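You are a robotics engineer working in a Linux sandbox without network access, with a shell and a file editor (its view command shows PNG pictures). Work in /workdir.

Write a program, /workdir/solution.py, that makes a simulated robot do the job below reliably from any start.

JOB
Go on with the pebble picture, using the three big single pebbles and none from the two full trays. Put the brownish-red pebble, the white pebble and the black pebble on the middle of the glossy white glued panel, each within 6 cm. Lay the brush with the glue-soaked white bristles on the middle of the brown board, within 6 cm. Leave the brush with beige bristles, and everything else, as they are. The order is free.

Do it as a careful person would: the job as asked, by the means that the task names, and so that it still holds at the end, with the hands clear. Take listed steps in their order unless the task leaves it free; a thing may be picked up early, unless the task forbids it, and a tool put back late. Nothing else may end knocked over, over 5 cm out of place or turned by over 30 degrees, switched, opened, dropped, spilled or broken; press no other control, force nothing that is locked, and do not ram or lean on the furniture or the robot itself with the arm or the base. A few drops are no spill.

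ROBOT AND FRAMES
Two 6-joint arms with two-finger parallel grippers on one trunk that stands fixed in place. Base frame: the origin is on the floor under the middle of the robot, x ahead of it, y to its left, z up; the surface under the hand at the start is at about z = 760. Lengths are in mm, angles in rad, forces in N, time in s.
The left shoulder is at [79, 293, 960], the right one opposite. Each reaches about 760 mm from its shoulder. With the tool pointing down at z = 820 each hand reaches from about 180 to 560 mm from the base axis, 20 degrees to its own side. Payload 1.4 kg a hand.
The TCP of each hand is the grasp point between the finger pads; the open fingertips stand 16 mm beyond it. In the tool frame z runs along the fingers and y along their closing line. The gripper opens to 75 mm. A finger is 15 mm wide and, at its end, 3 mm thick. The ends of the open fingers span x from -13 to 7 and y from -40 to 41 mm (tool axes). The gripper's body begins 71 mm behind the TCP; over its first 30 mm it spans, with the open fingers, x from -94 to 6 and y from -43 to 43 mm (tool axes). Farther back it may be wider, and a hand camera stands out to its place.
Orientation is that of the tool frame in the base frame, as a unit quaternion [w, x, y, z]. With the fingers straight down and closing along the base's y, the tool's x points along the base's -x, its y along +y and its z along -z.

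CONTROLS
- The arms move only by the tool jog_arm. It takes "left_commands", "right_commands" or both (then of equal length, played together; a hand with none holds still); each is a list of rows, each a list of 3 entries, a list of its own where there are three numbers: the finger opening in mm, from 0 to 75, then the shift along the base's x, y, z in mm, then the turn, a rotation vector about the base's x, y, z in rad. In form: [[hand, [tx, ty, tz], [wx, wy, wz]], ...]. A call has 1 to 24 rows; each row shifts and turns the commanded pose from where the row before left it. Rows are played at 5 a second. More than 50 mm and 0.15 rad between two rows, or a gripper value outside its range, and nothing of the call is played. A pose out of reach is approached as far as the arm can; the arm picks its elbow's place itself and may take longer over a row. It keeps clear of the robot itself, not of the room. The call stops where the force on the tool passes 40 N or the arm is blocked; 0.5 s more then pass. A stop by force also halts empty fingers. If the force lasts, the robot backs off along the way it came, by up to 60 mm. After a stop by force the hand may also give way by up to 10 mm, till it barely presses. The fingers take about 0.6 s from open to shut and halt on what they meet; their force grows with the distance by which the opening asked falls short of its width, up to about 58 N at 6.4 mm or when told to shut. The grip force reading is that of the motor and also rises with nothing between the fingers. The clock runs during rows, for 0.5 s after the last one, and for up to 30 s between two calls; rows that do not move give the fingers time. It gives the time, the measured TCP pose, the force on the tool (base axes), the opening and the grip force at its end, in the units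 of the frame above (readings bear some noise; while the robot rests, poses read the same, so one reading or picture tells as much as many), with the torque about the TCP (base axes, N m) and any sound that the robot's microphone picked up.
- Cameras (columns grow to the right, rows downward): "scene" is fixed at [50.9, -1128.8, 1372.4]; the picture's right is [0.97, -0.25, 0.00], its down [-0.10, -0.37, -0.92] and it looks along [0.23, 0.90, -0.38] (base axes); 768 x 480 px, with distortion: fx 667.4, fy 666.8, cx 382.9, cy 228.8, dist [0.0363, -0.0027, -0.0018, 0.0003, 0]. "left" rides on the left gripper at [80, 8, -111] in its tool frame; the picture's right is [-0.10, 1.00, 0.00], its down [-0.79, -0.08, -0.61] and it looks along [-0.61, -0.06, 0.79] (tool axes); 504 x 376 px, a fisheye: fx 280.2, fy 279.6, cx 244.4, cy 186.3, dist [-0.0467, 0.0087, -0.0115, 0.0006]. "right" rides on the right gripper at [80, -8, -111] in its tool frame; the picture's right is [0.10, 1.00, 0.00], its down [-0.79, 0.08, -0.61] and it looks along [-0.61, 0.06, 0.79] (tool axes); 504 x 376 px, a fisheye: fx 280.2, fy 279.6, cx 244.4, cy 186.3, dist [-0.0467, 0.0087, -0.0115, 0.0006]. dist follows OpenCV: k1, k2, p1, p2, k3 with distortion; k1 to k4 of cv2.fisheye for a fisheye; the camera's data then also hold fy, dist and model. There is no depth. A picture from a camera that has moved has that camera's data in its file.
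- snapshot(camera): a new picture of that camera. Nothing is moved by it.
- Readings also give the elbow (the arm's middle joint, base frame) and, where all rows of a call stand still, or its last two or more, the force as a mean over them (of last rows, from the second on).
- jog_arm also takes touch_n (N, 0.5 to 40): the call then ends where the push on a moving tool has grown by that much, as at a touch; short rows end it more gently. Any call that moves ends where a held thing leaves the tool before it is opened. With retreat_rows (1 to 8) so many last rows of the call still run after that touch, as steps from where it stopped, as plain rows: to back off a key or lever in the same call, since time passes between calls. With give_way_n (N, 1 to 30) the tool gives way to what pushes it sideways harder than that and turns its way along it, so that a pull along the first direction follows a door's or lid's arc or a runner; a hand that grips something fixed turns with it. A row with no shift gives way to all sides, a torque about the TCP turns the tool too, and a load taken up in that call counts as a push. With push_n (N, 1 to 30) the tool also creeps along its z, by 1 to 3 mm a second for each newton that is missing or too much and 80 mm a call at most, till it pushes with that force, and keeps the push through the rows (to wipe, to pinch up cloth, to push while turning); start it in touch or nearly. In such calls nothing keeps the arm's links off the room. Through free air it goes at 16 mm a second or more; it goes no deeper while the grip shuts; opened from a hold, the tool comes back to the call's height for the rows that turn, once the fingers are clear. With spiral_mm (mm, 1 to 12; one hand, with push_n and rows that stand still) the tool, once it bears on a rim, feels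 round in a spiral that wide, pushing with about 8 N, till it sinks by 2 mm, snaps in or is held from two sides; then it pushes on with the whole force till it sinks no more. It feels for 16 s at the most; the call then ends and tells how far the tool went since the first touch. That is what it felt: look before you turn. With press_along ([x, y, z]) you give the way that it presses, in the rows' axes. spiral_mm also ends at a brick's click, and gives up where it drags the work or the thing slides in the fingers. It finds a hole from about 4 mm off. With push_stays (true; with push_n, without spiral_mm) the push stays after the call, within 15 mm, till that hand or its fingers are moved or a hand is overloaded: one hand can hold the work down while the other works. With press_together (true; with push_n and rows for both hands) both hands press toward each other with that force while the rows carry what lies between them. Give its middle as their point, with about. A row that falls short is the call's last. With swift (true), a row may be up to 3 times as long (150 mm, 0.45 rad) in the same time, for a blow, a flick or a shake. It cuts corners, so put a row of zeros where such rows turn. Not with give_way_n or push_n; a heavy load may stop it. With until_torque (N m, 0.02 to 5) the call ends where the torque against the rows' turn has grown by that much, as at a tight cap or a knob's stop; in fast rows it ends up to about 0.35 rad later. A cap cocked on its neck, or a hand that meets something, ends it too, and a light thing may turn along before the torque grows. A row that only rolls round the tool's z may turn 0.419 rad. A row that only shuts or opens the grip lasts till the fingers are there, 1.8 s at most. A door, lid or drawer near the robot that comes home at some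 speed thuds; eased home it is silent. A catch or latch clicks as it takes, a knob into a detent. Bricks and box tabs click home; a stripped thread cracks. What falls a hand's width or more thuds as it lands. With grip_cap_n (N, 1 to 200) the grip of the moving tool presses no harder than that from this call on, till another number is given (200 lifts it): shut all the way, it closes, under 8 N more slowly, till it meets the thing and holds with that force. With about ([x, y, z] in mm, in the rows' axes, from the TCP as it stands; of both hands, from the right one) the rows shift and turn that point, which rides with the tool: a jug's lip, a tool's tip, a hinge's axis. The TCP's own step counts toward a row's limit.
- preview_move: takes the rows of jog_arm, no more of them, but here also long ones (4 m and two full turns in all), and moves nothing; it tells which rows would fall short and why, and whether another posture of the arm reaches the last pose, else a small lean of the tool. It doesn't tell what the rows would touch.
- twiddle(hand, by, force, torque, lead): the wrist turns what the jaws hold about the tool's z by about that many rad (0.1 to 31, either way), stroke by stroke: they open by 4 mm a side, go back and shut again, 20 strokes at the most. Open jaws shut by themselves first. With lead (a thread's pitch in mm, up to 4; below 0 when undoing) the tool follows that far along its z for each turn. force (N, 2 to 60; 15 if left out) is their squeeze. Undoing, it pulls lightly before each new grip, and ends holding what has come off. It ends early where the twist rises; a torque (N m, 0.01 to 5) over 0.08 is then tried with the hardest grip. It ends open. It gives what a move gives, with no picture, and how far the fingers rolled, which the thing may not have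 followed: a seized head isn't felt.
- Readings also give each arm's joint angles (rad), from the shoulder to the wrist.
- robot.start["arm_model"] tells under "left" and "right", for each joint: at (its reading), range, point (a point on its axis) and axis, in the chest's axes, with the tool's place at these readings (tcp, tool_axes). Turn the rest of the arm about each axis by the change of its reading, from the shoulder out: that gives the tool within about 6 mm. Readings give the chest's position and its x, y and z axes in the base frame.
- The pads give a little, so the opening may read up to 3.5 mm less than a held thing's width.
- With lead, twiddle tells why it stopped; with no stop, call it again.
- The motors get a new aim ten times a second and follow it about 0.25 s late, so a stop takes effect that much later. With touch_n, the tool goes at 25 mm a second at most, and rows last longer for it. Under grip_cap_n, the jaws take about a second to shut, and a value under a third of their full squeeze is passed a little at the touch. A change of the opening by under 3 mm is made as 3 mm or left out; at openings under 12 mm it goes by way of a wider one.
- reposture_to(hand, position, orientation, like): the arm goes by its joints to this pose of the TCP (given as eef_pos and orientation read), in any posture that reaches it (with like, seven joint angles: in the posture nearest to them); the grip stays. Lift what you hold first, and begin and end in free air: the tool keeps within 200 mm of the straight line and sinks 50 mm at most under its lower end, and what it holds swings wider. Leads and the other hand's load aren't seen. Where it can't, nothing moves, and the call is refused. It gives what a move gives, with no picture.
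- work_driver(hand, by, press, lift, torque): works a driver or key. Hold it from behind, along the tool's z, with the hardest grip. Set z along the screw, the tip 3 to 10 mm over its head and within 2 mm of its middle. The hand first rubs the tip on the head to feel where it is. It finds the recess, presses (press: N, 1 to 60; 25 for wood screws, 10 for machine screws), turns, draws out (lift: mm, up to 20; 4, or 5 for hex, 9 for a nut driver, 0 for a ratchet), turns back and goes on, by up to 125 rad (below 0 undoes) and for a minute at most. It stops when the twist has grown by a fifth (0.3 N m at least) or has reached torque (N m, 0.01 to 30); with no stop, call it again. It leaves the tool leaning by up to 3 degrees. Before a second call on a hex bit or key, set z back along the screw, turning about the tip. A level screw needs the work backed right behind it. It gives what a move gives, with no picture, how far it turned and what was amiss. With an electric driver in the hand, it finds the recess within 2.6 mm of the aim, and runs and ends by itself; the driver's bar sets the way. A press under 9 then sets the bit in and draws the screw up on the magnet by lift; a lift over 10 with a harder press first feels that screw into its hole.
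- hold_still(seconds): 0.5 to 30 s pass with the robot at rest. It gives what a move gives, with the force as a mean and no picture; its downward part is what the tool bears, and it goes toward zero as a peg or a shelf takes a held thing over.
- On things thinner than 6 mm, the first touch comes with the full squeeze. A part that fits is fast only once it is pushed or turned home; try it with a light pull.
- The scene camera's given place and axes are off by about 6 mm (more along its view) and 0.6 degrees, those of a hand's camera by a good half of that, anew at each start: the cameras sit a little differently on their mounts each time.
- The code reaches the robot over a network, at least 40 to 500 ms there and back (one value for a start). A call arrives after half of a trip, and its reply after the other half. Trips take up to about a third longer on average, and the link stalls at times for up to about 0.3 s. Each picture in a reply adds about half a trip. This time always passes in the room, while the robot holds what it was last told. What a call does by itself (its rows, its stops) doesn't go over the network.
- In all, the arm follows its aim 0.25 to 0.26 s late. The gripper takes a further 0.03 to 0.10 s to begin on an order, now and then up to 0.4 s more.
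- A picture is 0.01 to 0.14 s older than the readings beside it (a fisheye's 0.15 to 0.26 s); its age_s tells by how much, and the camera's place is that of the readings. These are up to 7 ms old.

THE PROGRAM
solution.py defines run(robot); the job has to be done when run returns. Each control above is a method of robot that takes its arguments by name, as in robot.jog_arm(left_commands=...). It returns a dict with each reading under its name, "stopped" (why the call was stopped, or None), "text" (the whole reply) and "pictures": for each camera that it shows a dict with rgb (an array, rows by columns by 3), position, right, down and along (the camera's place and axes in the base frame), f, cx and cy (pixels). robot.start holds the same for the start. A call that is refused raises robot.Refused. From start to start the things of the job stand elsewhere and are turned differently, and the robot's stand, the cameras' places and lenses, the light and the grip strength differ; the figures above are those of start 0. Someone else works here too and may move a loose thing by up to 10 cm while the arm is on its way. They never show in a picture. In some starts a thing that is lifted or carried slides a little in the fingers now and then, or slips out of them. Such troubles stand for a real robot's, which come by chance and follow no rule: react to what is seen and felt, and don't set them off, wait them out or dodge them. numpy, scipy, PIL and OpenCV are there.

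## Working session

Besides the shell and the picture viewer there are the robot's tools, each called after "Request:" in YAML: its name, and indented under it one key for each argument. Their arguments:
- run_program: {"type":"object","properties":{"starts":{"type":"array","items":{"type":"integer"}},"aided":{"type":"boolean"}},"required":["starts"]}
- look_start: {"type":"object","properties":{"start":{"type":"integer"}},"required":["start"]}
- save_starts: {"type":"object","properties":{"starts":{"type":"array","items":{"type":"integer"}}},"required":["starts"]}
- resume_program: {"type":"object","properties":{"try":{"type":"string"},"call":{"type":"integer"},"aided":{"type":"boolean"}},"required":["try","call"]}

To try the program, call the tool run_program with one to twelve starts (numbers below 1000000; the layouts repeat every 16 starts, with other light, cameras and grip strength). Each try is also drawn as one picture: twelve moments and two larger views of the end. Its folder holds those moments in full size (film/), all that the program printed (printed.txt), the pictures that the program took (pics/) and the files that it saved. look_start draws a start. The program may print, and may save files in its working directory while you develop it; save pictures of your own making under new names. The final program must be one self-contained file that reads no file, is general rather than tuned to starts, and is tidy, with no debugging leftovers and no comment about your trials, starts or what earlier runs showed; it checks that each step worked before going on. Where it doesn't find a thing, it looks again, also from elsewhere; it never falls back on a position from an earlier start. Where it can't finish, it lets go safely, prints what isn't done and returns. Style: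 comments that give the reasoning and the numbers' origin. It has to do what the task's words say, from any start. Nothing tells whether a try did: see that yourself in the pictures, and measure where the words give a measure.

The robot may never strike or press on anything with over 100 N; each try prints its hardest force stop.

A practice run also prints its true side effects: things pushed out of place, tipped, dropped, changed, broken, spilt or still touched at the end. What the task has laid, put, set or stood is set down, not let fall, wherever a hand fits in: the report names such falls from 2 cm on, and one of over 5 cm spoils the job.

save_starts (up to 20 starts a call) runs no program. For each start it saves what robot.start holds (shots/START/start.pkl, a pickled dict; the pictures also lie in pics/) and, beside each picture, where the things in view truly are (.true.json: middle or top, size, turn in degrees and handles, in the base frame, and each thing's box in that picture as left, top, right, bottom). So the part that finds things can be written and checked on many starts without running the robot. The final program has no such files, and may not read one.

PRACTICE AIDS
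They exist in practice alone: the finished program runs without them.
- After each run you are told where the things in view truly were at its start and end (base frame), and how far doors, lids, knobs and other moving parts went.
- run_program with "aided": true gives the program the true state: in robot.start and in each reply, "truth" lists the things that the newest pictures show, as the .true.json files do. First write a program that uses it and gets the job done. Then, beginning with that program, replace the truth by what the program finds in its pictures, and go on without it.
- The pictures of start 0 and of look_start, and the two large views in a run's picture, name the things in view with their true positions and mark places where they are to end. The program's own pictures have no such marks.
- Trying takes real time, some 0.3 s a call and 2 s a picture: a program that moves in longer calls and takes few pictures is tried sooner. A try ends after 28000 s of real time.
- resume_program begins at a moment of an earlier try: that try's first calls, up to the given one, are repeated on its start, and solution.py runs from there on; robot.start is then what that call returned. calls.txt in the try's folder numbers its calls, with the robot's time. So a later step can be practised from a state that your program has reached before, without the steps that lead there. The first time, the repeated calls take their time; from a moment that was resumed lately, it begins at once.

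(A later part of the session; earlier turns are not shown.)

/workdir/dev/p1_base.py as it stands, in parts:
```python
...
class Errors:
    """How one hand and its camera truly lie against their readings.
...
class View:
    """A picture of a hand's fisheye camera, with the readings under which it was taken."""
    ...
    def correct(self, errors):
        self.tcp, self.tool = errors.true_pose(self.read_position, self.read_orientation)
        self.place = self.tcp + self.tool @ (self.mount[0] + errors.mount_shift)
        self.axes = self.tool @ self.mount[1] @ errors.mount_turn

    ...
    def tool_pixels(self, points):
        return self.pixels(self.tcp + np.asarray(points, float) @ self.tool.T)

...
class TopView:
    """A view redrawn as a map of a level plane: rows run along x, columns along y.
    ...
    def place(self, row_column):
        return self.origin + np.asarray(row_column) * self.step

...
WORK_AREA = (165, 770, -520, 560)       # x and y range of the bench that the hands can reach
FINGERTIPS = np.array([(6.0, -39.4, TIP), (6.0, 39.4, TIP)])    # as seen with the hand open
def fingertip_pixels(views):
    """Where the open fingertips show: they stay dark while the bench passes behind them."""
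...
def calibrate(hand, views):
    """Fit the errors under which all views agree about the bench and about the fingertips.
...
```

```bash
cd /workdir; ls; ls dev; cat dev/p1_base.py
```

```text
dev
pics
runs
shots
solution.py
start0
ba.py
ba2.py
ba3.py
beam.py
cal1.pkl
cal3.pkl
cal7.pkl
camerr.py
fing.py
free.pkl
kin.py
lib.py
p1_base.py
p3_arm.py
t_survey.py
tips.py
truepose.py
v1.py
v2.py
x1left.pkl
x1right.pkl
x3left.pkl
x3right.pkl
x7left.pkl
x7right.pkl
"""Three loose pebbles onto the glued panel, the glue brush onto the brown board.

Each hand first photographs the bench from several poses. These pictures show where things lie
and, by their overlap, how far the hand truly is from its readings. Each thing is then looked at
again from close by, gripped just above the bench, carried low, set down by touch and checked in
a new picture. Lengths are in mm, angles in rad, forces in N, all in the base frame.
"""
from dataclasses import dataclass

import cv2
import numpy as np
from scipy.spatial.transform import Rotation

# ---------------------------------------------------------------------------------------------
# The room and the robot

BENCH = 760.0                       # height of the bench, as given
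PLATE_TOP = BENCH + 8               # the panel and the board are 8 thick
TIP = 16.0                          # the fingertips stand this far beyond the TCP
OPEN = 75.0
# The beam that carries both arms overhangs the bench (triangulated in the scene camera's pictures).
BEAM_FRONT, BEAM_BOTTOM, BEAM_TOP, BEAM_END = 162.0, 800.0, 860.0, 436.0

# Link lengths, read from the arm model: each arm turns about a vertical axis at ARM_BASE, has
# three parallel pitch joints, then a side-swing joint and a roll joint that cross at the wrist.
SIDE = {"left": 1, "right": -1}
ARM_BASE = {hand: np.array([60.0, 300.0 * side, 960.0]) for hand, side in SIDE.items()}
SHOULDER_OFFSET, UPPER_ARM, FOREARM, WRIST_DROP, FOREARM_BEND = 20.0, 264.0, 252.3, 73.6, 0.243
WRIST_TO_TCP = np.array([44.0, 0.0, 167.3])     # tool axes
UP = np.array([0.0, 0.0, 1.0])
TOOL_DOWN = np.diag([-1.0, 1.0, -1.0])


def turn(vector):
    """Rotation matrix (or matrices) of rotation vectors."""
    return Rotation.from_rotvec(vector).as_matrix()


def attitude(yaw, pitch=0.0, roll=0.0):
    """Tool orientation(s). Yaw 0 has the camera on the robot's side; a positive pitch swings the
    fingers away from the camera about their closing line; roll puts one fingertip lower."""
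    angles = np.stack(np.broadcast_arrays(yaw, -np.asarray(pitch), roll), -1)
    return Rotation.from_euler("ZYX", angles).as_matrix() @ TOOL_DOWN


def wrap(angle, period=2 * np.pi):
    return (angle + period / 2) % period - period / 2


def azimuth(hand, point):
    offset = np.asarray(point)[..., :2] - ARM_BASE[hand][:2]
    return np.arctan2(offset[..., 1], offset[..., 0])


class Posture:
    """Inverse kinematics, elbow up, for one pose of the TCP or for an array of them."""

    def __init__(self, hand, position, orientation):
        base = ARM_BASE[hand]
        self.wrist = position - orientation @ WRIST_TO_TCP
        heading = azimuth(hand, self.wrist)[..., None]
        out = np.cos(heading) * [1, 0, 0] + np.sin(heading) * [0, 1, 0]
        self.pitch_axis = np.cross(UP, out)
        self.roll_axis = orientation[..., 2]

        def dot(a, b):
            return (a * b).sum(-1, keepdims=True)

        lean = np.arctan2(dot(self.roll_axis, out), -dot(self.roll_axis, UP))
        self.swing_axis = np.cos(lean) * out + np.sin(lean) * UP
        self.shoulder = base + SHOULDER_OFFSET * out
        self.knuckle = self.wrist + WRIST_DROP * (np.cos(lean) * UP - np.sin(lean) * out)
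        span = self.knuckle - self.shoulder
        stretch = np.sqrt(dot(span, span))
        rise = np.arctan2(dot(span, UP), dot(span, out))

        def corner(near, far):
            return np.arccos(np.clip((near**2 + stretch**2 - far**2) / (2 * near * stretch), -1, 1))

        upper = rise + corner(UPPER_ARM, FOREARM)
        self.elbow = self.shoulder + UPPER_ARM * (np.cos(upper) * out + np.sin(upper) * UP)
        ahead = -orientation[..., 0]
        self.stretch = stretch[..., 0]
        self.flex = (rise - corner(FOREARM, UPPER_ARM) + np.pi / 2 - FOREARM_BEND - lean)[..., 0]
        self.swing = np.arcsin(dot(self.roll_axis, self.pitch_axis))[..., 0]
        self.roll = np.arctan2(dot(np.cross(ahead, self.swing_axis), self.roll_axis),
                               dot(self.swing_axis, ahead))[..., 0]

    def reachable(self):
        """The joints' ranges (1.54, 1.54, 2.06; stretch 516) less room for the reading errors."""
        return ((self.stretch < 496) & (self.stretch > 190) & (abs(self.flex) < 1.42)
                & (abs(self.swing) < 1.3) & (abs(self.roll) < 1.92))


class Errors:
    """How one hand and its camera truly lie against their readings.

    The values are the zero offsets of the five joints after the first (which only turns the
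    hand's whole map), the wrist's sag per 100 mm of lever, the height of the arm over the bench,
    and the shift and turn of the camera on its mount. SPREAD holds their expected sizes: 2 to 6
    degrees in all at the hand, mostly from the wrist; about 3.5 mm and 0.35 degrees at the camera.
    """
    SPREAD = np.array([0.015, 0.02, 0.05, 0.035, 0.04, 0.012, 4.0] + [2.2] * 3 + [0.004] * 3)

    def __init__(self, hand, values=None):
        self.hand = hand
        self.values = np.zeros(len(self.SPREAD)) if values is None else values
        self.mount_shift, self.mount_turn = self.values[7:10], turn(self.values[10:13])
        # The TCP is read about right straight ahead of the shoulder; that anchors the map.
        home = np.array([330.0, ARM_BASE[hand][1], 850.0])
        rotation, shift = self._joint_motion(home, TOOL_DOWN)
        self.anchor = home - (rotation @ home + shift) + self.values[6] * UP

    def _joint_motion(self, position, orientation):
        arm = Posture(self.hand, position, orientation)
        offsets = self.values[:5].copy()
        offsets[2] += self.values[5] * np.cross(arm.wrist - arm.knuckle, -UP) @ arm.pitch_axis / 100
        axes = np.array([arm.pitch_axis] * 3 + [arm.swing_axis, arm.roll_axis])
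        points = arm.shoulder, arm.elbow, arm.knuckle, arm.wrist, arm.wrist
        rotation, shift = np.eye(3), np.zeros(3)
        for step, point in zip(turn(axes * offsets[:, None]), points):
            shift = shift + rotation @ (point - step @ point)
            rotation = rotation @ step
        return rotation, shift

    def true_pose(self, position, orientation):
        rotation, shift = self._joint_motion(position, orientation)
        return rotation @ position + shift + self.anchor, rotation @ orientation

    def reading_for(self, position, orientation):
        """The inverse of true_pose; the errors change slowly, so a few rounds find it."""
        p, r = np.array(position, float), orientation
        for _ in range(4):
            true_p, true_r = self.true_pose(p, r)
            p, r = p + position - true_p, orientation @ true_r.T @ r
        return p, r


def finger_corners(opening):
    """Corners of the two wedge-shaped fingers in tool axes, [2, n, 3], from the given sizes and
    their outline in the hand cameras: 3 thick at the tip, 25 at the root."""
    outline = np.array([(6, 0, TIP), (6, 3, TIP), (-4, 0, TIP), (-4, 3, TIP), (6, 25, -52),
                        (6, 25, -66), (-45, 0, -34), (-94, 0, -54), (-20, 25, -66)], float)
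    outline[:, 1] += opening / 2
    return np.array([outline * [1, -1, 1], outline])


# ---------------------------------------------------------------------------------------------
# Pictures

class View:
    """A picture of a hand's fisheye camera, with the readings under which it was taken."""

    def __init__(self, picture, mount, opening, errors):
        self.lens = picture
        self.rgb = np.ascontiguousarray(picture["rgb"][..., :3])
        self.mount, self.opening = mount, opening
        place, axes = self.read_camera(picture)
        self.read_orientation = axes @ mount[1].T
        self.read_position = place - self.read_orientation @ mount[0]
        self.correct(errors)

    @staticmethod
    def read_camera(picture):
        axes = np.array([picture["right"], picture["down"], picture["along"]], float).T
        return np.array(picture["position"], float), Rotation.from_matrix(axes).as_matrix()

    def correct(self, errors):
        self.tcp, self.tool = errors.true_pose(self.read_position, self.read_orientation)
        self.place = self.tcp + self.tool @ (self.mount[0] + errors.mount_shift)
        self.axes = self.tool @ self.mount[1] @ errors.mount_turn

    def _distortion(self, angle):
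        k, square = self.lens["dist"], angle * angle
        return 1 + square * (k[0] + square * (k[1] + square * (k[2] + square * k[3])))

    def pixels(self, points):
        local = (points - self.place) @ self.axes
        radius = np.hypot(local[..., 0], local[..., 1]) + 1e-9
        angle = np.minimum(np.arctan2(radius, local[..., 2]), 1.3)      # 1.3: beyond the picture
        scale = (angle * self._distortion(angle) / radius)[..., None]
        lens = self.lens
        return local[..., :2] * scale * [lens["f"], lens["fy"]] + [lens["cx"], lens["cy"]]

    def rays(self, pixels):
        """Directions of pixels in the camera's own axes."""
        lens = self.lens
        flat = (pixels - [lens["cx"], lens["cy"]]) / [lens["f"], lens["fy"]]
        radius = np.linalg.norm(flat, axis=-1, keepdims=True) + 1e-9
        angle = radius
        for _ in range(8):
            angle = radius / self._distortion(angle)
        return np.concatenate([flat / radius * np.sin(angle), np.cos(angle)], -1)

    def tool_pixels(self, points):
        return self.pixels(self.tcp + np.asarray(points, float) @ self.tool.T)

    def clear_pixels(self):
        """Mask of the pixels that show neither the hand itself nor the lens's black rim."""
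        height, width = self.rgb.shape[:2]
        hidden = np.zeros((height, width), np.uint8)
        palm = [(x, y, z) for x in (6, -94) for y in (-50, 50) for z in (-58, -130)] + [(-94, 0, -44)]
        for part in (*finger_corners(self.opening), palm):
            cv2.fillConvexPoly(hidden, cv2.convexHull(self.tool_pixels(part).astype(np.int32)), 1)
        rows, columns = np.mgrid[:height, :width]
        hidden[np.hypot(columns - self.lens["cx"], rows - self.lens["cy"]) > 0.97 * self.lens["f"]] = 1
        hidden[rows > self.tool_pixels((-94, 0, -44))[1]] = 1
        return 1 - cv2.dilate(hidden, np.ones((9, 9), np.uint8))


def behind_beam(camera, points):
    """Whether the robot's beam hides these points of the bench from a camera at that place."""
    share = np.clip((BEAM_TOP - points[..., 2]) / (camera[..., 2] - points[..., 2]), 0, 1)
    crossing = points + share[..., None] * (camera - points)
    return ((np.minimum(crossing[..., 0], points[..., 0]) < BEAM_FRONT)
            & (abs(crossing[..., 1]) < BEAM_END + 15))


class TopView:
    """A view redrawn as a map of a level plane: rows run along x, columns along y.

    Colours are kept as logarithms, so that exposure and colour cast are mere offsets:
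    light (mean), red (red over green) and yellow (green over blue).
    """

    def __init__(self, view, area, height, step, slant=1.9):
        x0, x1, y0, y1 = area
        self.view, self.step, self.origin, self.height = view, step, np.array([x0, y0], float), height
        x, y = np.meshgrid(np.arange(x0, x1, step), np.arange(y0, y1, step), indexing="ij")
        points = np.stack([x, y, np.full(x.shape, height)], -1)
        self.pixels = view.pixels(points).astype(np.float32)
        smooth = cv2.GaussianBlur(view.rgb.astype(np.float32), (0, 0), 0.6)
        # The offset of 8 grey levels keeps the grain of black areas from counting as colour.
        log = np.log(cv2.remap(smooth, self.pixels, None, cv2.INTER_LINEAR) + 8)
        self.colour = log @ np.float32([[1 / 3, 1, 0], [1 / 3, -1, 1], [1 / 3, 0, -1]])
        self.seen = cv2.remap(view.clear_pixels(), self.pixels, None, cv2.INTER_NEAREST) > 0
        self.seen &= ~behind_beam(view.place, points - [4, 0, 0])
        # Flatter lines of sight smear things too much to measure them.
        self.seen &= np.hypot(x - view.place[0], y - view.place[1]) < slant * (view.place[2] - height)

    def place(self, row_column):
        return self.origin + np.asarray(row_column) * self.step

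    def index(self, xy):
        return (np.asarray(xy) - self.origin) / self.step


def square(size):
    return np.ones((size, size), np.uint8)


def blur(image, sigma):
    return cv2.GaussianBlur(np.asarray(image, np.float32), (0, 0), sigma)


# ---------------------------------------------------------------------------------------------
# A hand finds its own errors

WORK_AREA = (165, 770, -520, 560)       # x and y range of the bench that the hands can reach
FINGERTIPS = np.array([(6.0, -39.4, TIP), (6.0, 39.4, TIP)])    # as seen with the hand open


def fingertip_pixels(views):
    """Where the open fingertips show: they stay dark while the bench passes behind them."""
    brightness = np.sort([v.rgb.max(2) / np.median(v.rgb[:140].max(2)) for v in views], 0)
    still = blur(brightness[-2], 0.6)
    found = []
    for u, v in views[0].tool_pixels(FINGERTIPS).round().astype(int):
        crop = cv2.resize(still[v - 18:v + 22, u - 20:u + 20], None, fx=4, fy=4, interpolation=cv2.INTER_CUBIC)
        dark = crop < np.percentile(crop, [5, 65]).mean()
        _, labels, stats, _ = cv2.connectedComponentsWithStats(dark.astype(np.uint8))
        rows, columns = np.nonzero(labels == 1 + stats[1:, cv2.CC_STAT_AREA].argmax())
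        tip = rows < rows.min() + 16
        found.append([(columns[tip].mean() + 0.5) / 4 - 0.5 + u - 20, rows.min() / 4 - 0.5 + v - 18])
    return np.array(found)


def match_patches(a, b, reach):
    """Pixel pairs [n, 2, 2] of corners that two top views share, at most reach cells apart."""
    half = 10
    border = half + reach + 1
    usable = np.zeros(a.seen.shape, np.uint8)
    usable[border:-border, border:-border] = 1
    usable &= cv2.erode((a.seen & b.seen).astype(np.uint8), square(2 * half + 3))
    first, second = blur(a.colour, 1), blur(b.colour, 1)
    corners = cv2.goodFeaturesToTrack(first[..., 0] + 2 * first[..., 1], 60, 0.003, 10, mask=usable, blockSize=9)
    pairs = []
    for column, row in [] if corners is None else corners[:, 0].astype(int):
        patch = first[row - half:row + half + 1, column - half:column + half + 1]
        if patch.std((0, 1)).max() < 0.035:         # no more than grain
            continue
        around = second[row - border + 1:row + border, column - border + 1:column + border]
        score = cv2.matchTemplate(around, patch, cv2.TM_CCOEFF_NORMED)
        _, best, _, (j, i) = cv2.minMaxLoc(score)
        rivals = score.copy()
        rivals[max(i - 3, 0):i + 4, max(j - 3, 0):j + 4] = -1
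        # A straight edge or a repeated pattern fits in several places and tells nothing.
        if best < 0.85 or rivals.max() > best - 0.04 or not (0 < i < 2 * reach and 0 < j < 2 * reach):
            continue
        di, dj = (0.5 * (s[0] - s[2]) / (s[0] - 2 * s[1] + s[2] - 1e-9)
                  for s in (score[i - 1:i + 2, j], score[i, j - 1:j + 2]))
        there = b.place([row + i + di - reach, column + j + dj - reach])
        pairs.append([a.pixels[row, column], b.view.pixels(np.append(there, b.height))])
    return np.array(pairs).reshape(-1, 2, 2)


def calibrate(hand, views):
    """Fit the errors under which all views agree about the bench and about the fingertips.
    Returns them with the number of corner pairs that then agree within 2.5 mm."""
    level = BENCH + 4               # most corners belong to things from 0 to 8 high
    tips = fingertip_pixels(views)
    spread = Errors.SPREAD

    def misfit(scaled, matches):
        errors = Errors(hand, scaled * spread)
        for view in views:
            view.correct(errors)
        gaps = []
        for pair, rays in matches:
            slopes = [r @ v.axes.T for v, r in zip(pair, rays)]
            slopes = [s[:, :2] / s[:, 2:] for s in slopes]
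            spots = [v.place[:2] + s * (level - v.place[2]) for v, s in zip(pair, slopes)]
            # A corner's unknown height (4 mm) shifts it along the parallax, not across it.
            parallax = slopes[0] - slopes[1]
            size = np.linalg.norm(parallax, axis=1) + 1e-9
            (gx, gy), (px, py) = (spots[0] - spots[1]).T, parallax.T / size
            gaps.append(np.c_[(gx * px + gy * py) / np.hypot(1, 4 * size), gx * py - gy * px])
        return np.concatenate(gaps + [views[0].tool_pixels(FINGERTIPS) - tips])

    scaled = np.zeros(len(spread))
    gaps = misfit(scaled, [])
    for reach in (26, 8, 5):        # cells of 1.5 mm; at first the maps differ by up to 4 cm
        tops = [TopView(view, WORK_AREA, level, 1.5, slant=1.5) for view in views]
        matches = []
        for n, a in enumerate(tops):
            for b in tops[:n]:
                pairs = match_patches(a, b, reach)
                matches.append(((a.view, b.view), (a.view.rays(pairs[:, 0]), b.view.rays(pairs[:, 1]))))
        for tolerance in (8, 4, 2, 1.5, 1.5):       # Gauss-Newton, ever stricter with outliers
            gaps = misfit(scaled, matches)
            weight = 0.4 / np.sqrt(1 + (gaps**2).sum(1) / tolerance**2)
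            weight[-2:] = 1.5       # the fingertips are found to better than a pixel
            weight = np.repeat(weight, 2)
            slope = np.stack([(misfit(scaled + 1e-3 * unit, matches) - gaps).ravel() * 1e3
                              for unit in np.eye(len(spread))], 1)
            scaled = scaled - np.linalg.lstsq(np.r_[slope * weight[:, None], np.eye(len(spread))],
                                              np.r_[gaps.ravel() * weight, scaled], rcond=None)[0]
        gaps = misfit(scaled, matches)
    return Errors(hand, scaled * spread), int((np.linalg.norm(gaps[:-2], axis=1) < 2.5).sum())
```

```bash
cd /workdir; cat dev/p3_arm.py; cat dev/t_survey.py; cat dev/truepose.py; cat dev/lib.py
```

```text
# ---------------------------------------------------------------------------------------------
# Moving an arm

class Arm:
    """One arm, spoken to in true poses. Every move is reckoned from the latest reading, so a
    stop or the joints' friction leaves no lasting error."""

    def __init__(self, robot, hand):
        self.robot, self.hand = robot, hand
        self.errors = Errors(hand)
        self.jaws = OPEN                # the opening last asked for
        self._note(robot.start)
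        place, axes = View.read_camera(robot.start["pictures"][hand])
        self.mount = (self.read_orientation.T @ (place - self.read_position), self.read_orientation.T @ axes)

    def _note(self, reply):
        w, x, y, z = reply[self.hand + "_orientation"]
        self.read_orientation = Rotation.from_quat([x, y, z, w]).as_matrix()
        self.read_position = np.array(reply[self.hand + "_eef_pos"], float)
        self.opening = reply[self.hand + "_opening"]
        self.stopped = reply["stopped"]

    @property
    def position(self):
        return self.errors.true_pose(self.read_position, self.read_orientation)[0]

    @property
    def orientation(self):
        return self.errors.true_pose(self.read_position, self.read_orientation)[1]

    def _play(self, rows, **options):
        for first in range(0, len(rows), 24):
            self._note(self.robot.jog_arm(**{self.hand + "_commands": rows[first:first + 24]}, **options))
            if self.stopped:
                break
        return not self.stopped

    def _angles(self, position, orientation):
        """Yaw, pitch and roll, the yaw counted the way round that the roll joint can go."""
        yaw, pitch, roll = Rotation.from_matrix(orientation @ TOOL_DOWN).as_euler("ZYX")
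        heading = azimuth(self.hand, position - orientation @ WRIST_TO_TCP)
        return np.array([heading + wrap(yaw - heading), -pitch, roll])

    def _rows(self, position, orientation, stride):
        """Rows along a straight line, eased in and out so that a load is not jerked."""
        start, start_angles = self.position, self._angles(self.position, self.orientation)
        way, swing = position - start, self._angles(position, orientation) - start_angles
        # Easing makes the fastest row 1.5 times the mean one; a row may turn by 0.15 at most.
        count = int(np.ceil(1.5 * max(np.linalg.norm(way) / stride, abs(swing).sum() / 0.14, 0.1)))
        rows, p, r = [], self.read_position, self.read_orientation
        for t in np.arange(1, count + 1) / count:
            t = t * t * (3 - 2 * t)
            next_p, next_r = self.errors.reading_for(start + t * way, attitude(*(start_angles + t * swing)))
            rows.append([self.jaws, (next_p - p).tolist(), Rotation.from_matrix(next_r @ r.T).as_rotvec().tolist()])
            p, r = next_p, next_r
        return rows

    def _rest(self):
        return [[self.jaws, [0, 0, 0], [0, 0, 0]]]

    def move(self, position, orientation=None, stride=40, within=None):
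        """Go there; with within, repeat until the friction leaves less than that. False if stopped."""
        position = np.array(position, float)
        orientation = self.orientation if orientation is None else orientation
        for _ in range(5):
            if not self._play(self._rows(position, orientation, stride) + self._rest()):
                return False
            if within is None or np.linalg.norm(self.position - position) < within:
                break
        return True

    def look(self):
        picture = self.robot.snapshot(camera=self.hand)["pictures"][self.hand]
        return View(picture, self.mount, self.opening, self.errors)


import pickle
POSES=[(300,330,985,1.57,0),(300,170,985,1.57,0),(290,20,965,1.57,0),(330,130,980,0,0),(430,130,890,0,0),(470,170,890,1.7,0),(490,120,880,.4,.3)]
def run(robot):
    arms={h:Arm(robot,h) for h in SIDE}; log={}
    arms['right'].move([300,-400,980],attitude(0))
    for h in('left','right'):
        a=arms[h]; s=SIDE[h]; log[h]=[]
        for x,y,z,yaw,pitch in POSES:
            if not a.move([x,y*s,z],attitude(-yaw*s,pitch)): print(a.stopped)
            log[h].append(a.look().__dict__)
        a.move([300,400*s,980],attitude(0))
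    pickle.dump(log,open('log.pkl','wb'))
from lib import *
import sys
from scipy.ndimage import map_coordinates
def things(s):
    seen={}
    for c in ('scene','left','right'):
        for t in json.load(open(f'../shots/{s%16}/pics/000_{c}.true.json'))['things']:
            if 'centre' in t: seen[(t['name'],tuple(t['centre']))]=t
    return list(seen.values())
def samples(T):
    # boundary points with inward normal on outlines that border the blue table
    out=[]; polys=[]
    for t in T:
        if t['name']=='paper sheet': polys.append((np.array(t['own_corners'])[:,:2],760.5,760.5))
        elif t['name'] in('painted board','bare panel','glued panel'):
            R=Rot.from_euler('z',t['yaw'],degrees=True).as_matrix()[:2,:2]; h=np.array(t['size'][:2])/2
            if t['name']=='glued panel': h=h-[2,1.5]
            polys.append((np.array(t['centre'][:2])+np.array([[1,1],[-1,1],[-1,-1],[1,-1]])*h@R.T,760,768))
        elif 'pebble' in t['name'] and t['foot_top_z'][0]<762:
            R=Rot.from_euler('z',t['yaw'],degrees=True).as_matrix()[:2,:2]; h=np.array(t['size'][:2])/2
            a=np.linspace(0,6.283,24,endpoint=False); polys.append((np.array(t['centre'][:2])+np.c_[np.cos(a),np.sin(a)]*h@R.T,t['centre'][2],t['centre'][2]))
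    return polys
def model(T):
    M=np.zeros((600,900),np.float32)
    for P,z0,z1 in samples(T):
        cv2.fillPoly(M,[np.round((np.c_[P[:,1]+350,P[:,0]-150])*16).astype(np.int32)],1,cv2.LINE_8,4)
    V=np.zeros_like(M); V[25:560,:]=1
    pap=[t for t in T if t['name']=='paper sheet'][0]['centre']
    V[:,:int(pap[1]-200+350)]=0; V[:,int(pap[1]+540+350):]=0
    for t in T:
        if 'brush' in t['name']:
            d=np.array([np.cos(np.radians(t['yaw'])),np.sin(np.radians(t['yaw']))])*90; c=np.array(t['centre'][:2])
            cv2.line(V,tuple(int(v) for v in(c+d)[::-1]+[350,-150]),tuple(int(v) for v in(c-d)[::-1]+[350,-150]),0,60)
    return M,V
def fingers(hand):
    m=np.ones((376,504),np.uint8)
    cv2.fillPoly(m,[np.array([(60,376),(55,250),(165,135),(190,135),(195,265),(300,265),(300,135),(335,135),(440,250),(440,376)])],0)
    yy,xx=np.mgrid[:376,:504]; m[np.hypot(xx-244,yy-186)>265]=0
    return m
def fit(e,T):
    p=e['pic']; im=cv2.GaussianBlur(p['rgb'].astype(np.float32),(0,0),.7)+4
    w=np.log(im[...,0]/(im[...,1]+im[...,2])*2); 
    M,V=model(T); fm=fingers(e['hand'])
    R0=camR(p); t0=p['position']; tcp=e['p']
    gx,gy=np.meshgrid(np.arange(150,750,2.),np.arange(-350,550,2.),indexing='ij'); G=np.stack([gx,gy,gx*0+765],-1)
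    def pose(x):
        E=Rot.from_rotvec(x[:3]).as_matrix(); return E@R0,tcp+E@(t0-tcp)+x[3:]
    def view(x,img):
        uv=proj(p,G,*pose(x)).astype(np.float32); return cv2.remap(img,uv[...,0],uv[...,1],cv2.INTER_LINEAR)
    x=np.zeros(6); M2=M[::2,::2]; V2=V[::2,::2]
    for sg in(10,5,2.5,1.2,1):
        v=cv2.erode((view(x,fm)>0).astype(np.uint8),np.ones((5,5)))*V2
        W=view(x,w); tb=np.median(W[(v>0)&(M2==0)])
        O=np.clip((w-tb-.05)/.12,0,1).astype(np.float32)
        def res(y): return np.r_[cv2.GaussianBlur((view(y,O)-M2)*v,(0,0),sg)[::max(1,int(sg)),::max(1,int(sg))].ravel(),y[3:]/40]
        for it in range(6):
            r=res(x); J=np.stack([(res(x+np.eye(6)[i]*h)-res(x-np.eye(6)[i]*h))/2/h for i,h in enumerate([.002]*3+[.7]*3)],1)
            x=x-np.linalg.lstsq(J,r,rcond=None)[0]
    return x,np.sqrt((r**2).sum()/v.sum())
if __name__=='__main__':
    np.set_printoptions(precision=1,suppress=True,linewidth=150,formatter={'float':'{:5.1f}'.format})
    for s in(1,3,7):
        L=pickle.load(open(f'../runs/003_start{s}/log.pkl','rb')); T=things(s)
        for e in L:
            e['x'],e['rms']=fit(e,T); x=e['x']
            print(s,e['hand'][0],e['p'].round().astype(int),'base',np.degrees(x[:3]),'tool',np.degrees(e['R'].T@x[:3]),'tcp',x[3:],'%.2f'%e['rms'])
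        pickle.dump(L,open(f'cal{s}.pkl','wb'))
import numpy as np, cv2, json, pickle
from scipy.spatial.transform import Rotation as Rot
from scipy.optimize import least_squares
def camR(p): 
    M=np.array([p['right'],p['down'],p['along']],float).T
    u,s,vt=np.linalg.svd(M); return u@vt
def proj(p,X,R=None,t=None):
    R=camR(p) if R is None else R; t=np.array(p['position']) if t is None else t
    c=(np.asarray(X,float)-t)@R
    x,y,z=c[...,0],c[...,1],c[...,2]; k=p['dist']
    if p['model']=='fisheye':
        r=np.hypot(x,y)+1e-9; th=np.arctan2(r,z); t2=th*th
        d=th*(1+t2*(k[0]+t2*(k[1]+t2*(k[2]+t2*k[3]))))
        a,b=x/r*d,y/r*d
    else:
        x=x/z;y=y/z;r2=x*x+y*y; g=1+r2*(k[0]+r2*(k[1]+r2*k[4]))
        a=x*g+2*k[2]*x*y+k[3]*(r2+2*x*x); b=y*g+k[2]*(r2+2*y*y)+2*k[3]*x*y
    return np.stack([p['f']*a+p['cx'],p['fy']*b+p['cy']],-1)
def boxpts(t):
    c=np.array(t['centre']); s=np.array(t['size'])/2; R=Rot.from_euler('z',t['yaw'],degrees=True).as_matrix()
    if 'pebble' in t['name']:
        rng=np.random.default_rng(0); v=rng.normal(size=(400,3)); v/=np.linalg.norm(v,axis=1)[:,None]
    else:
        v=np.array([[a,b,c_] for a in np.linspace(-1,1,7) for b in np.linspace(-1,1,7) for c_ in(-1,1)])
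    return c+(v*s)@R.T
```

```bash
cd /workdir/dev; export OMP_NUM_THREADS=1; cat > data.py <<'E'
import pickle, json, time, sys, glob
exec(open('p1_base.py').read())
STARTS=[6,9,18,20,21,24,25,26,27,28,31,33]
def load(s):
    L=pickle.load(open(f'../runs/005_start{s}/log.pkl','rb'))
    return {h:[View(d['lens'],d['mount'],d['opening'],Errors(h)) for d in L[h]] for h in L}
def truth(s):
    T={}
    for c in ('scene','left','right'):
        for t in json.load(open(f'../shots/{s%16}/pics/000_{c}.true.json'))['things']:
            key=(t['name'],tuple(t.get('centre',t.get('top',[0]))))
            T[key]=t
    return list(T.values())
E
cat > c1.py <<'E'
from data import *
np.set_printoptions(precision=1,suppress=True,linewidth=170)
C={}
for s in STARTS:
    V=load(s)
    for h in V:
        t=time.process_time()
        e,n=calibrate(h,V[h]); C[s,h]=e.values
        print(s,h,n,'%.1fs'%(time.process_time()-t),np.degrees(e.values[:6]),e.values[6:10],np.degrees(e.values[10:]),(V[h][0].tool_pixels(FINGERTIPS)-fingertip_pixels(V[h])).ravel())
pickle.dump(C,open('calib.pkl','wb'))
E
python c1.py; python - <<'E'
from data import *
for t in truth(9):
    print({k:v for k,v in t.items() if k not in('box',)})
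E
```

```text
6 left 266 3.4s [ 1.2  1.4 -3.8  1.3  1.8  0.9] [ 4.9  1.1 -1.7 -1.2] [-0.3  0.4  0.3] [ 0.2 -0.2 -0.7  0.4]
6 right 141 2.6s [ 0.7 -0.  -0.4 -0.6 -0.6  0.9] [-0.6 -2.   0.2  2.7] [-0.2 -0.3 -0.2] [ 0.5 -0.  -0.3 -0. ]
9 left 453 3.6s [ 0.4  0.9  0.1 -0.7 -0.8  1.3] [ 0.8  0.5 -2.4  2.7] [-0.1  0.2  0.1] [ 0.2 -0.1 -0.6  0.1]
9 right 234 3.3s [ 1.   0.7 -2.3  0.9  0.   0.6] [-0.5  1.  -0.1 -1.6] [-0.3 -0.1 -0. ] [ 0.4  0.2 -0.4  0.3]
18 left 428 3.7s [ 0.7  1.  -1.6 -1.7  0.6  0.9] [1.  5.7 3.3 0.6] [-0.  -0.   0.2] [ 0.7 -0.6  0.3 -0.2]
18 right 185 3.3s [ 1.2  1.4 -2.7  0.5 -2.5 -0.3] [ 0.  -0.4 -2.7  3.3] [ 0.  -0.1  0. ] [ 0.9  0.2 -0.9  0.3]
20 left 316 4.0s [0.7 1.1 0.  0.4 1.  1.1] [ 2.4  0.7 -1.5 -1.1] [-0.3  0.1  0.1] [ 0.4  0.2 -0.4  0.1]
20 right 162 3.3s [0.4 0.8 4.  2.  0.1 1.2] [ 0.8  5.   1.9 -1.2] [ 0.2 -0.  -0. ] [ 0.6 -0.  -0.2 -0.1]
21 left 289 3.6s [0.4 1.  2.2 0.1 1.  1.3] [ 0.4 -5.1 -2.1  3.1] [-0.   0.2  0.2] [ 0.8 -0.2 -1.2  0.6]
21 right 174 3.0s [ 0.9  0.9  3.1 -1.2 -2.1  1.5] [-0.4  3.  -1.3 -2.4] [ 0.  -0.  -0.1] [ 0.2 -0.  -0.7  0.3]
24 left 380 3.7s [ 1.   0.6 -2.1 -0.9 -0.6  1. ] [ 1.7 -3.4 -4.7 -2.2] [-0.4  0.2  0.1] [ 0.2  0.2 -0.9  0.3]
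24 right 181 3.3s [0.9 1.2 1.2 1.2 2.1 0.8] [-0.4  0.3  0.7 -0.2] [-0.   0.1  0.2] [ 0.6  0.1 -0.5  0.2]
25 left 433 3.6s [ 0.6  1.3 -0.3 -0.7 -0.9  1.1] [ 1.2 -0.3 -0.3 -1.2] [-0.3 -0.1  0.1] [ 1.  -0.1 -0.1  0.5]
25 right 214 3.1s [ 1.   0.6 -2.2  0.8  0.   0.2] [-0.7  0.7 -1.2  2.1] [-0.2  0.1  0.1] [ 0.5  0.2 -0.9  0.2]
26 left 251 3.7s [0.7 1.  1.7 0.2 0.  1.7] [ 1.4 -0.   1.7  0.2] [0.1 0.3 0.1] [ 1.2  0.6 -0.9 -0.1]
26 right 132 3.0s [ 1.   0.6 -3.3  0.2 -0.7  0.4] [ 0.1  2.9  2.  -2.3] [-0.   0.4  0.2] [-0.   0.1 -0.3  0.2]
27 left 365 3.6s [0.2 1.4 0.5 0.6 0.4 1.3] [-0.   2.6  0.8  4.5] [-0.   0.2  0. ] [ 0.5  0.  -0.9 -0.4]
27 right 148 3.1s [ 0.4  0.6 -0.5  1.5 -0.4  0.2] [-2.2 -3.   0.2  1.2] [-0.1  0.1 -0.1] [ 0.2  0.4 -0.5 -0.1]
28 left 217 3.5s [ 1.   0.7 -2.   0.8 -0.6  1.1] [ 0.  -2.7  0.1  1.4] [-0.1  0.1  0.1] [ 1.1  0.3 -0.7  0.1]
28 right 150 2.8s [ 1.2  0.8 -1.9 -0.8  1.3  0.5] [-1.2  1.2  0.7 -1.9] [-0.2  0.3  0.1] [ 0.3  0.3 -0.6  0.2]
31 left 375 4.0s [ 1.4  0.9 -1.  -0.1  0.7  1. ] [1.5 1.7 3.  3. ] [-0.2  0.1  0.2] [ 1.3 -0.2 -0.4  0.2]
31 right 139 3.2s [1.1 1.3 1.6 0.6 0.9 1.2] [ 0.9  1.5  1.  -4.6] [ 0.1 -0.  -0.1] [ 0.   0.2 -0.5  0.2]
33 left 346 4.8s [ 1.2  0.6 -6.5 -1.4 -0.5  0.2] [ 0.4 -5.8 -1.8  5.2] [-0.   0.4  0.1] [ 0.7  0.3 -1.4  0.2]
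33 right 148 3.4s [ 0.8  1.2  1.3  0.7 -1.8  1.1] [ 0.   0.8 -0.2 -0.6] [ 0.1 -0.2 -0. ] [ 0.6 -0.1 -0.5  0.4]
{'name': 'large veined round pebble', 'centre': [370.0, -12.0, 768.0], 'size': [31.0, 24.0, 17.0], 'yaw': 108.0, 'tilt': 0, 'foot_top_z': [760.0, 777.0]}
{'name': 'glued panel', 'top': [578.0, -97.0, 768.0], 'size': [144.0, 186.0], 'yaw': 99.0}
{'name': 'large chipped pebble', 'centre': [291.0, 118.0, 767.0], 'size': [30.0, 23.0, 15.0], 'yaw': -54.0, 'tilt': 0, 'foot_top_z': [760.0, 775.0]}
{'name': 'large veined round pebble', 'centre': [254.0, -46.0, 766.0], 'size': [31.0, 22.0, 12.0], 'yaw': 157.0, 'tilt': 0, 'foot_top_z': [760.0, 772.0]}
{'name': 'glue brush', 'centre': [308.0, 199.0, 764.0], 'size': [165.0, 24.0, 9.0], 'yaw': -155.0, 'tilt': 0, 'foot_top_z': [759.0, 769.0]}
{'name': 'brown board', 'top': [597.0, 131.0, 768.0], 'size': [160.0, 180.0], 'yaw': 11.0}
{'name': 'small long pebble', 'centre': [400.0, -278.0, 766.0], 'size': [11.0, 6.0, 4.0], 'yaw': -166.0, 'tilt': 0, 'foot_top_z': [764.0, 768.0]}
{'name': 'veined round pebble', 'centre': [391.0, -290.0, 767.0], 'size': [15.0, 11.0, 6.0], 'yaw': 66.0, 'tilt': 0, 'foot_top_z': [764.0, 770.0]}
{'name': 'small veined angular pebble', 'centre': [415.0, -280.0, 767.0], 'size': [9.0, 9.0, 6.0], 'yaw': 22.0, 'tilt': 0, 'foot_top_z': [764.0, 770.0]}
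{'name': 'chipped pebble', 'centre': [406.0, -290.0, 768.0], 'size': [17.0, 14.0, 8.0], 'yaw': 111.0, 'tilt': 0, 'foot_top_z': [764.0, 772.0]}
{'name': 'large angular pebble', 'centre': [429.0, -291.0, 771.0], 'size': [30.0, 20.0, 15.0], 'yaw': -136.0, 'tilt': 0, 'foot_top_z': [764.0, 779.0]}
{'name': 'round pebble', 'centre': [400.0, -306.0, 769.0], 'size': [21.0, 15.0, 10.0], 'yaw': -29.0, 'tilt': 0, 'foot_top_z': [764.0, 774.0]}
{'name': 'long pebble', 'centre': [452.0, -280.0, 767.0], 'size': [16.0, 9.0, 5.0], 'yaw': 14.0, 'tilt': 0, 'foot_top_z': [764.0, 769.0]}
{'name': 'veined angular pebble', 'centre': [419.0, -314.0, 767.0], 'size': [20.0, 16.0, 7.0], 'yaw': 40.0, 'tilt': 0, 'foot_top_z': [764.0, 771.0]}
{'name': 'speckled round pebble', 'centre': [400.0, -323.0, 767.0], 'size': [18.0, 13.0, 7.0], 'yaw': -142.0, 'tilt': 0, 'foot_top_z': [764.0, 771.0]}
{'name': 'long pebble', 'centre': [468.0, -279.0, 766.0], 'size': [15.0, 7.0, 4.0], 'yaw': -156.0, 'tilt': 0, 'foot_top_z': [764.0, 768.0]}
```

```bash
cd /workdir/dev; export OMP_NUM_THREADS=1; cat >> data.py <<'E'
def loadc(s):
    C=pickle.load(open('calib.pkl','rb')); V=load(s)
    for h in V:
        for v in V[h]: v.correct(Errors(h,C[s,h]))
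    return V
def mosaic(views,area=WORK_AREA,height=766,step=1.):
    acc=0;wt=0
    for v in views:
        t=TopView(v,area,height,step)
        rgb=cv2.remap(v.rgb,t.pixels,None,cv2.INTER_LINEAR).astype(np.float32)
        x,y=np.meshgrid(np.arange(area[0],area[1],step),np.arange(area[2],area[3],step),indexing='ij')
        d=np.sqrt((x-v.place[0])**2+(y-v.place[1])**2+(height-v.place[2])**2)
        w=(t.seen*((v.place[2]-height)/d**2*100)**4)[...,None]
        acc=acc+rgb*w; wt=wt+w
    return (acc/(wt+1e-12)).astype(np.uint8)
E
cat > c2.py <<'E'
from data import *
s=int(sys.argv[1]); V=loadc(s); out=[]
for h in V:
    m=mosaic(V[h]).copy()
    for t in truth(s):
        c=t.get('centre',t.get('top'))
        if 'large' in t['name'] or 'top' in t or 'brush' in t['name']:
            cv2.drawMarker(m,(int(c[1]-WORK_AREA[2]),int(c[0]-WORK_AREA[0])),(0,255,0),cv2.MARKER_CROSS,7,1)
    out.append(m[::-1,::-1])
cv2.imwrite('/tmp/m.png',np.vstack(out)[...,::-1])
E
python c2.py 9
```

```text
(no output)
```

View /tmp/m.png

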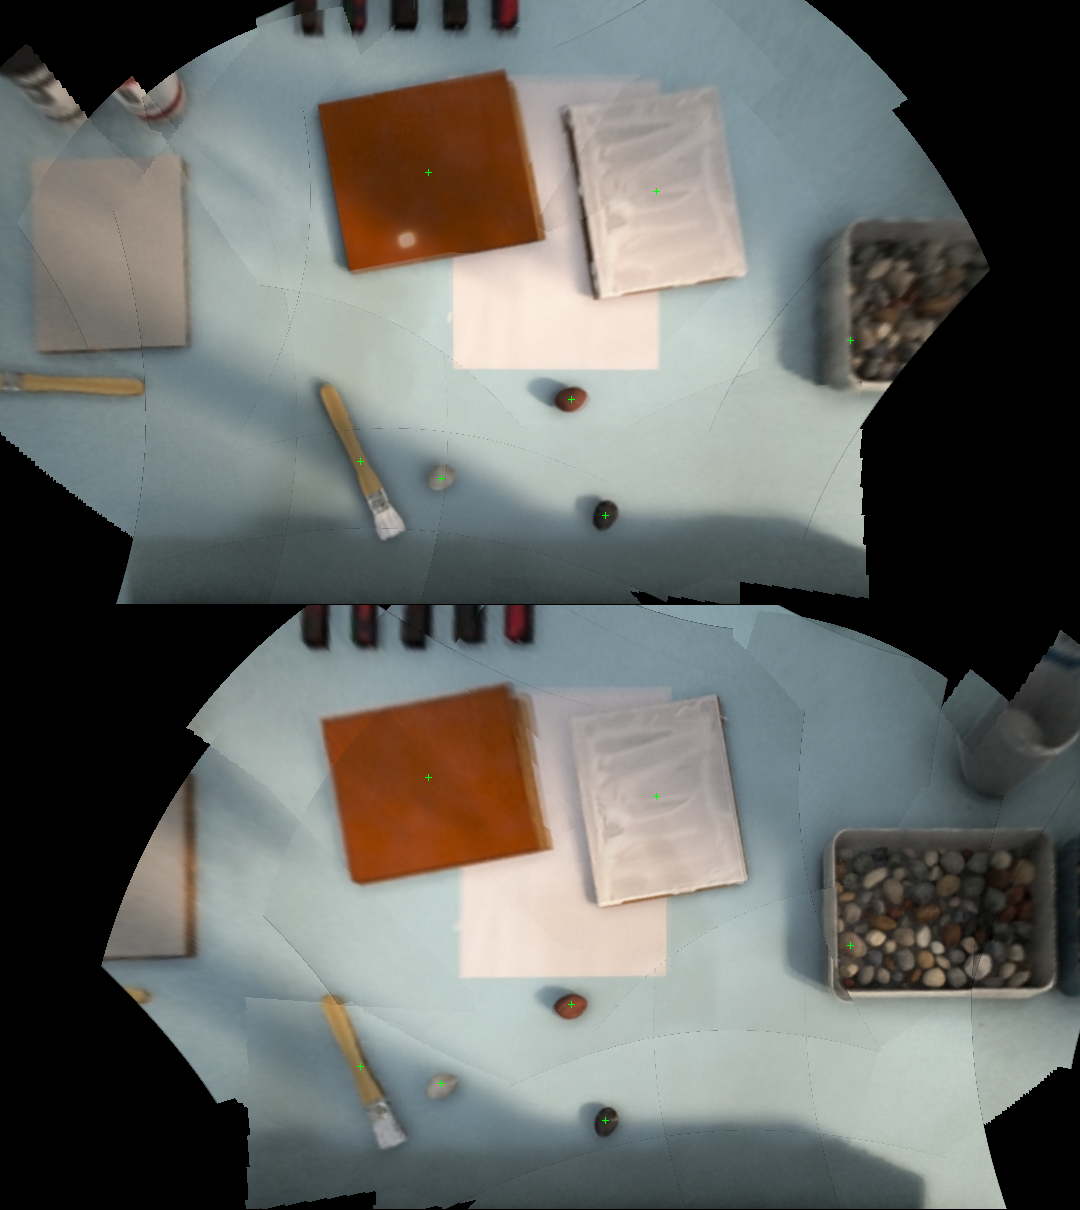

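```bash
cd /workdir/dev; export OMP_NUM_THREADS=1; cat > c3.py <<'E'
from data import *
out=[]
for s in STARTS:
    V=loadc(s)
    m=mosaic(V['right'],(165,770,-420,200),step=1.4).copy()
    cv2.putText(m:=m[::-1,::-1].copy(),str(s),(5,20),0,.6,(0,255,0),2)
    out.append(m)
cv2.imwrite('/tmp/m.png',np.vstack([np.hstack(out[i:i+4]) for i in range(0,12,4)])[...,::-1])
E
python c3.py
```

```text
(no output)
```

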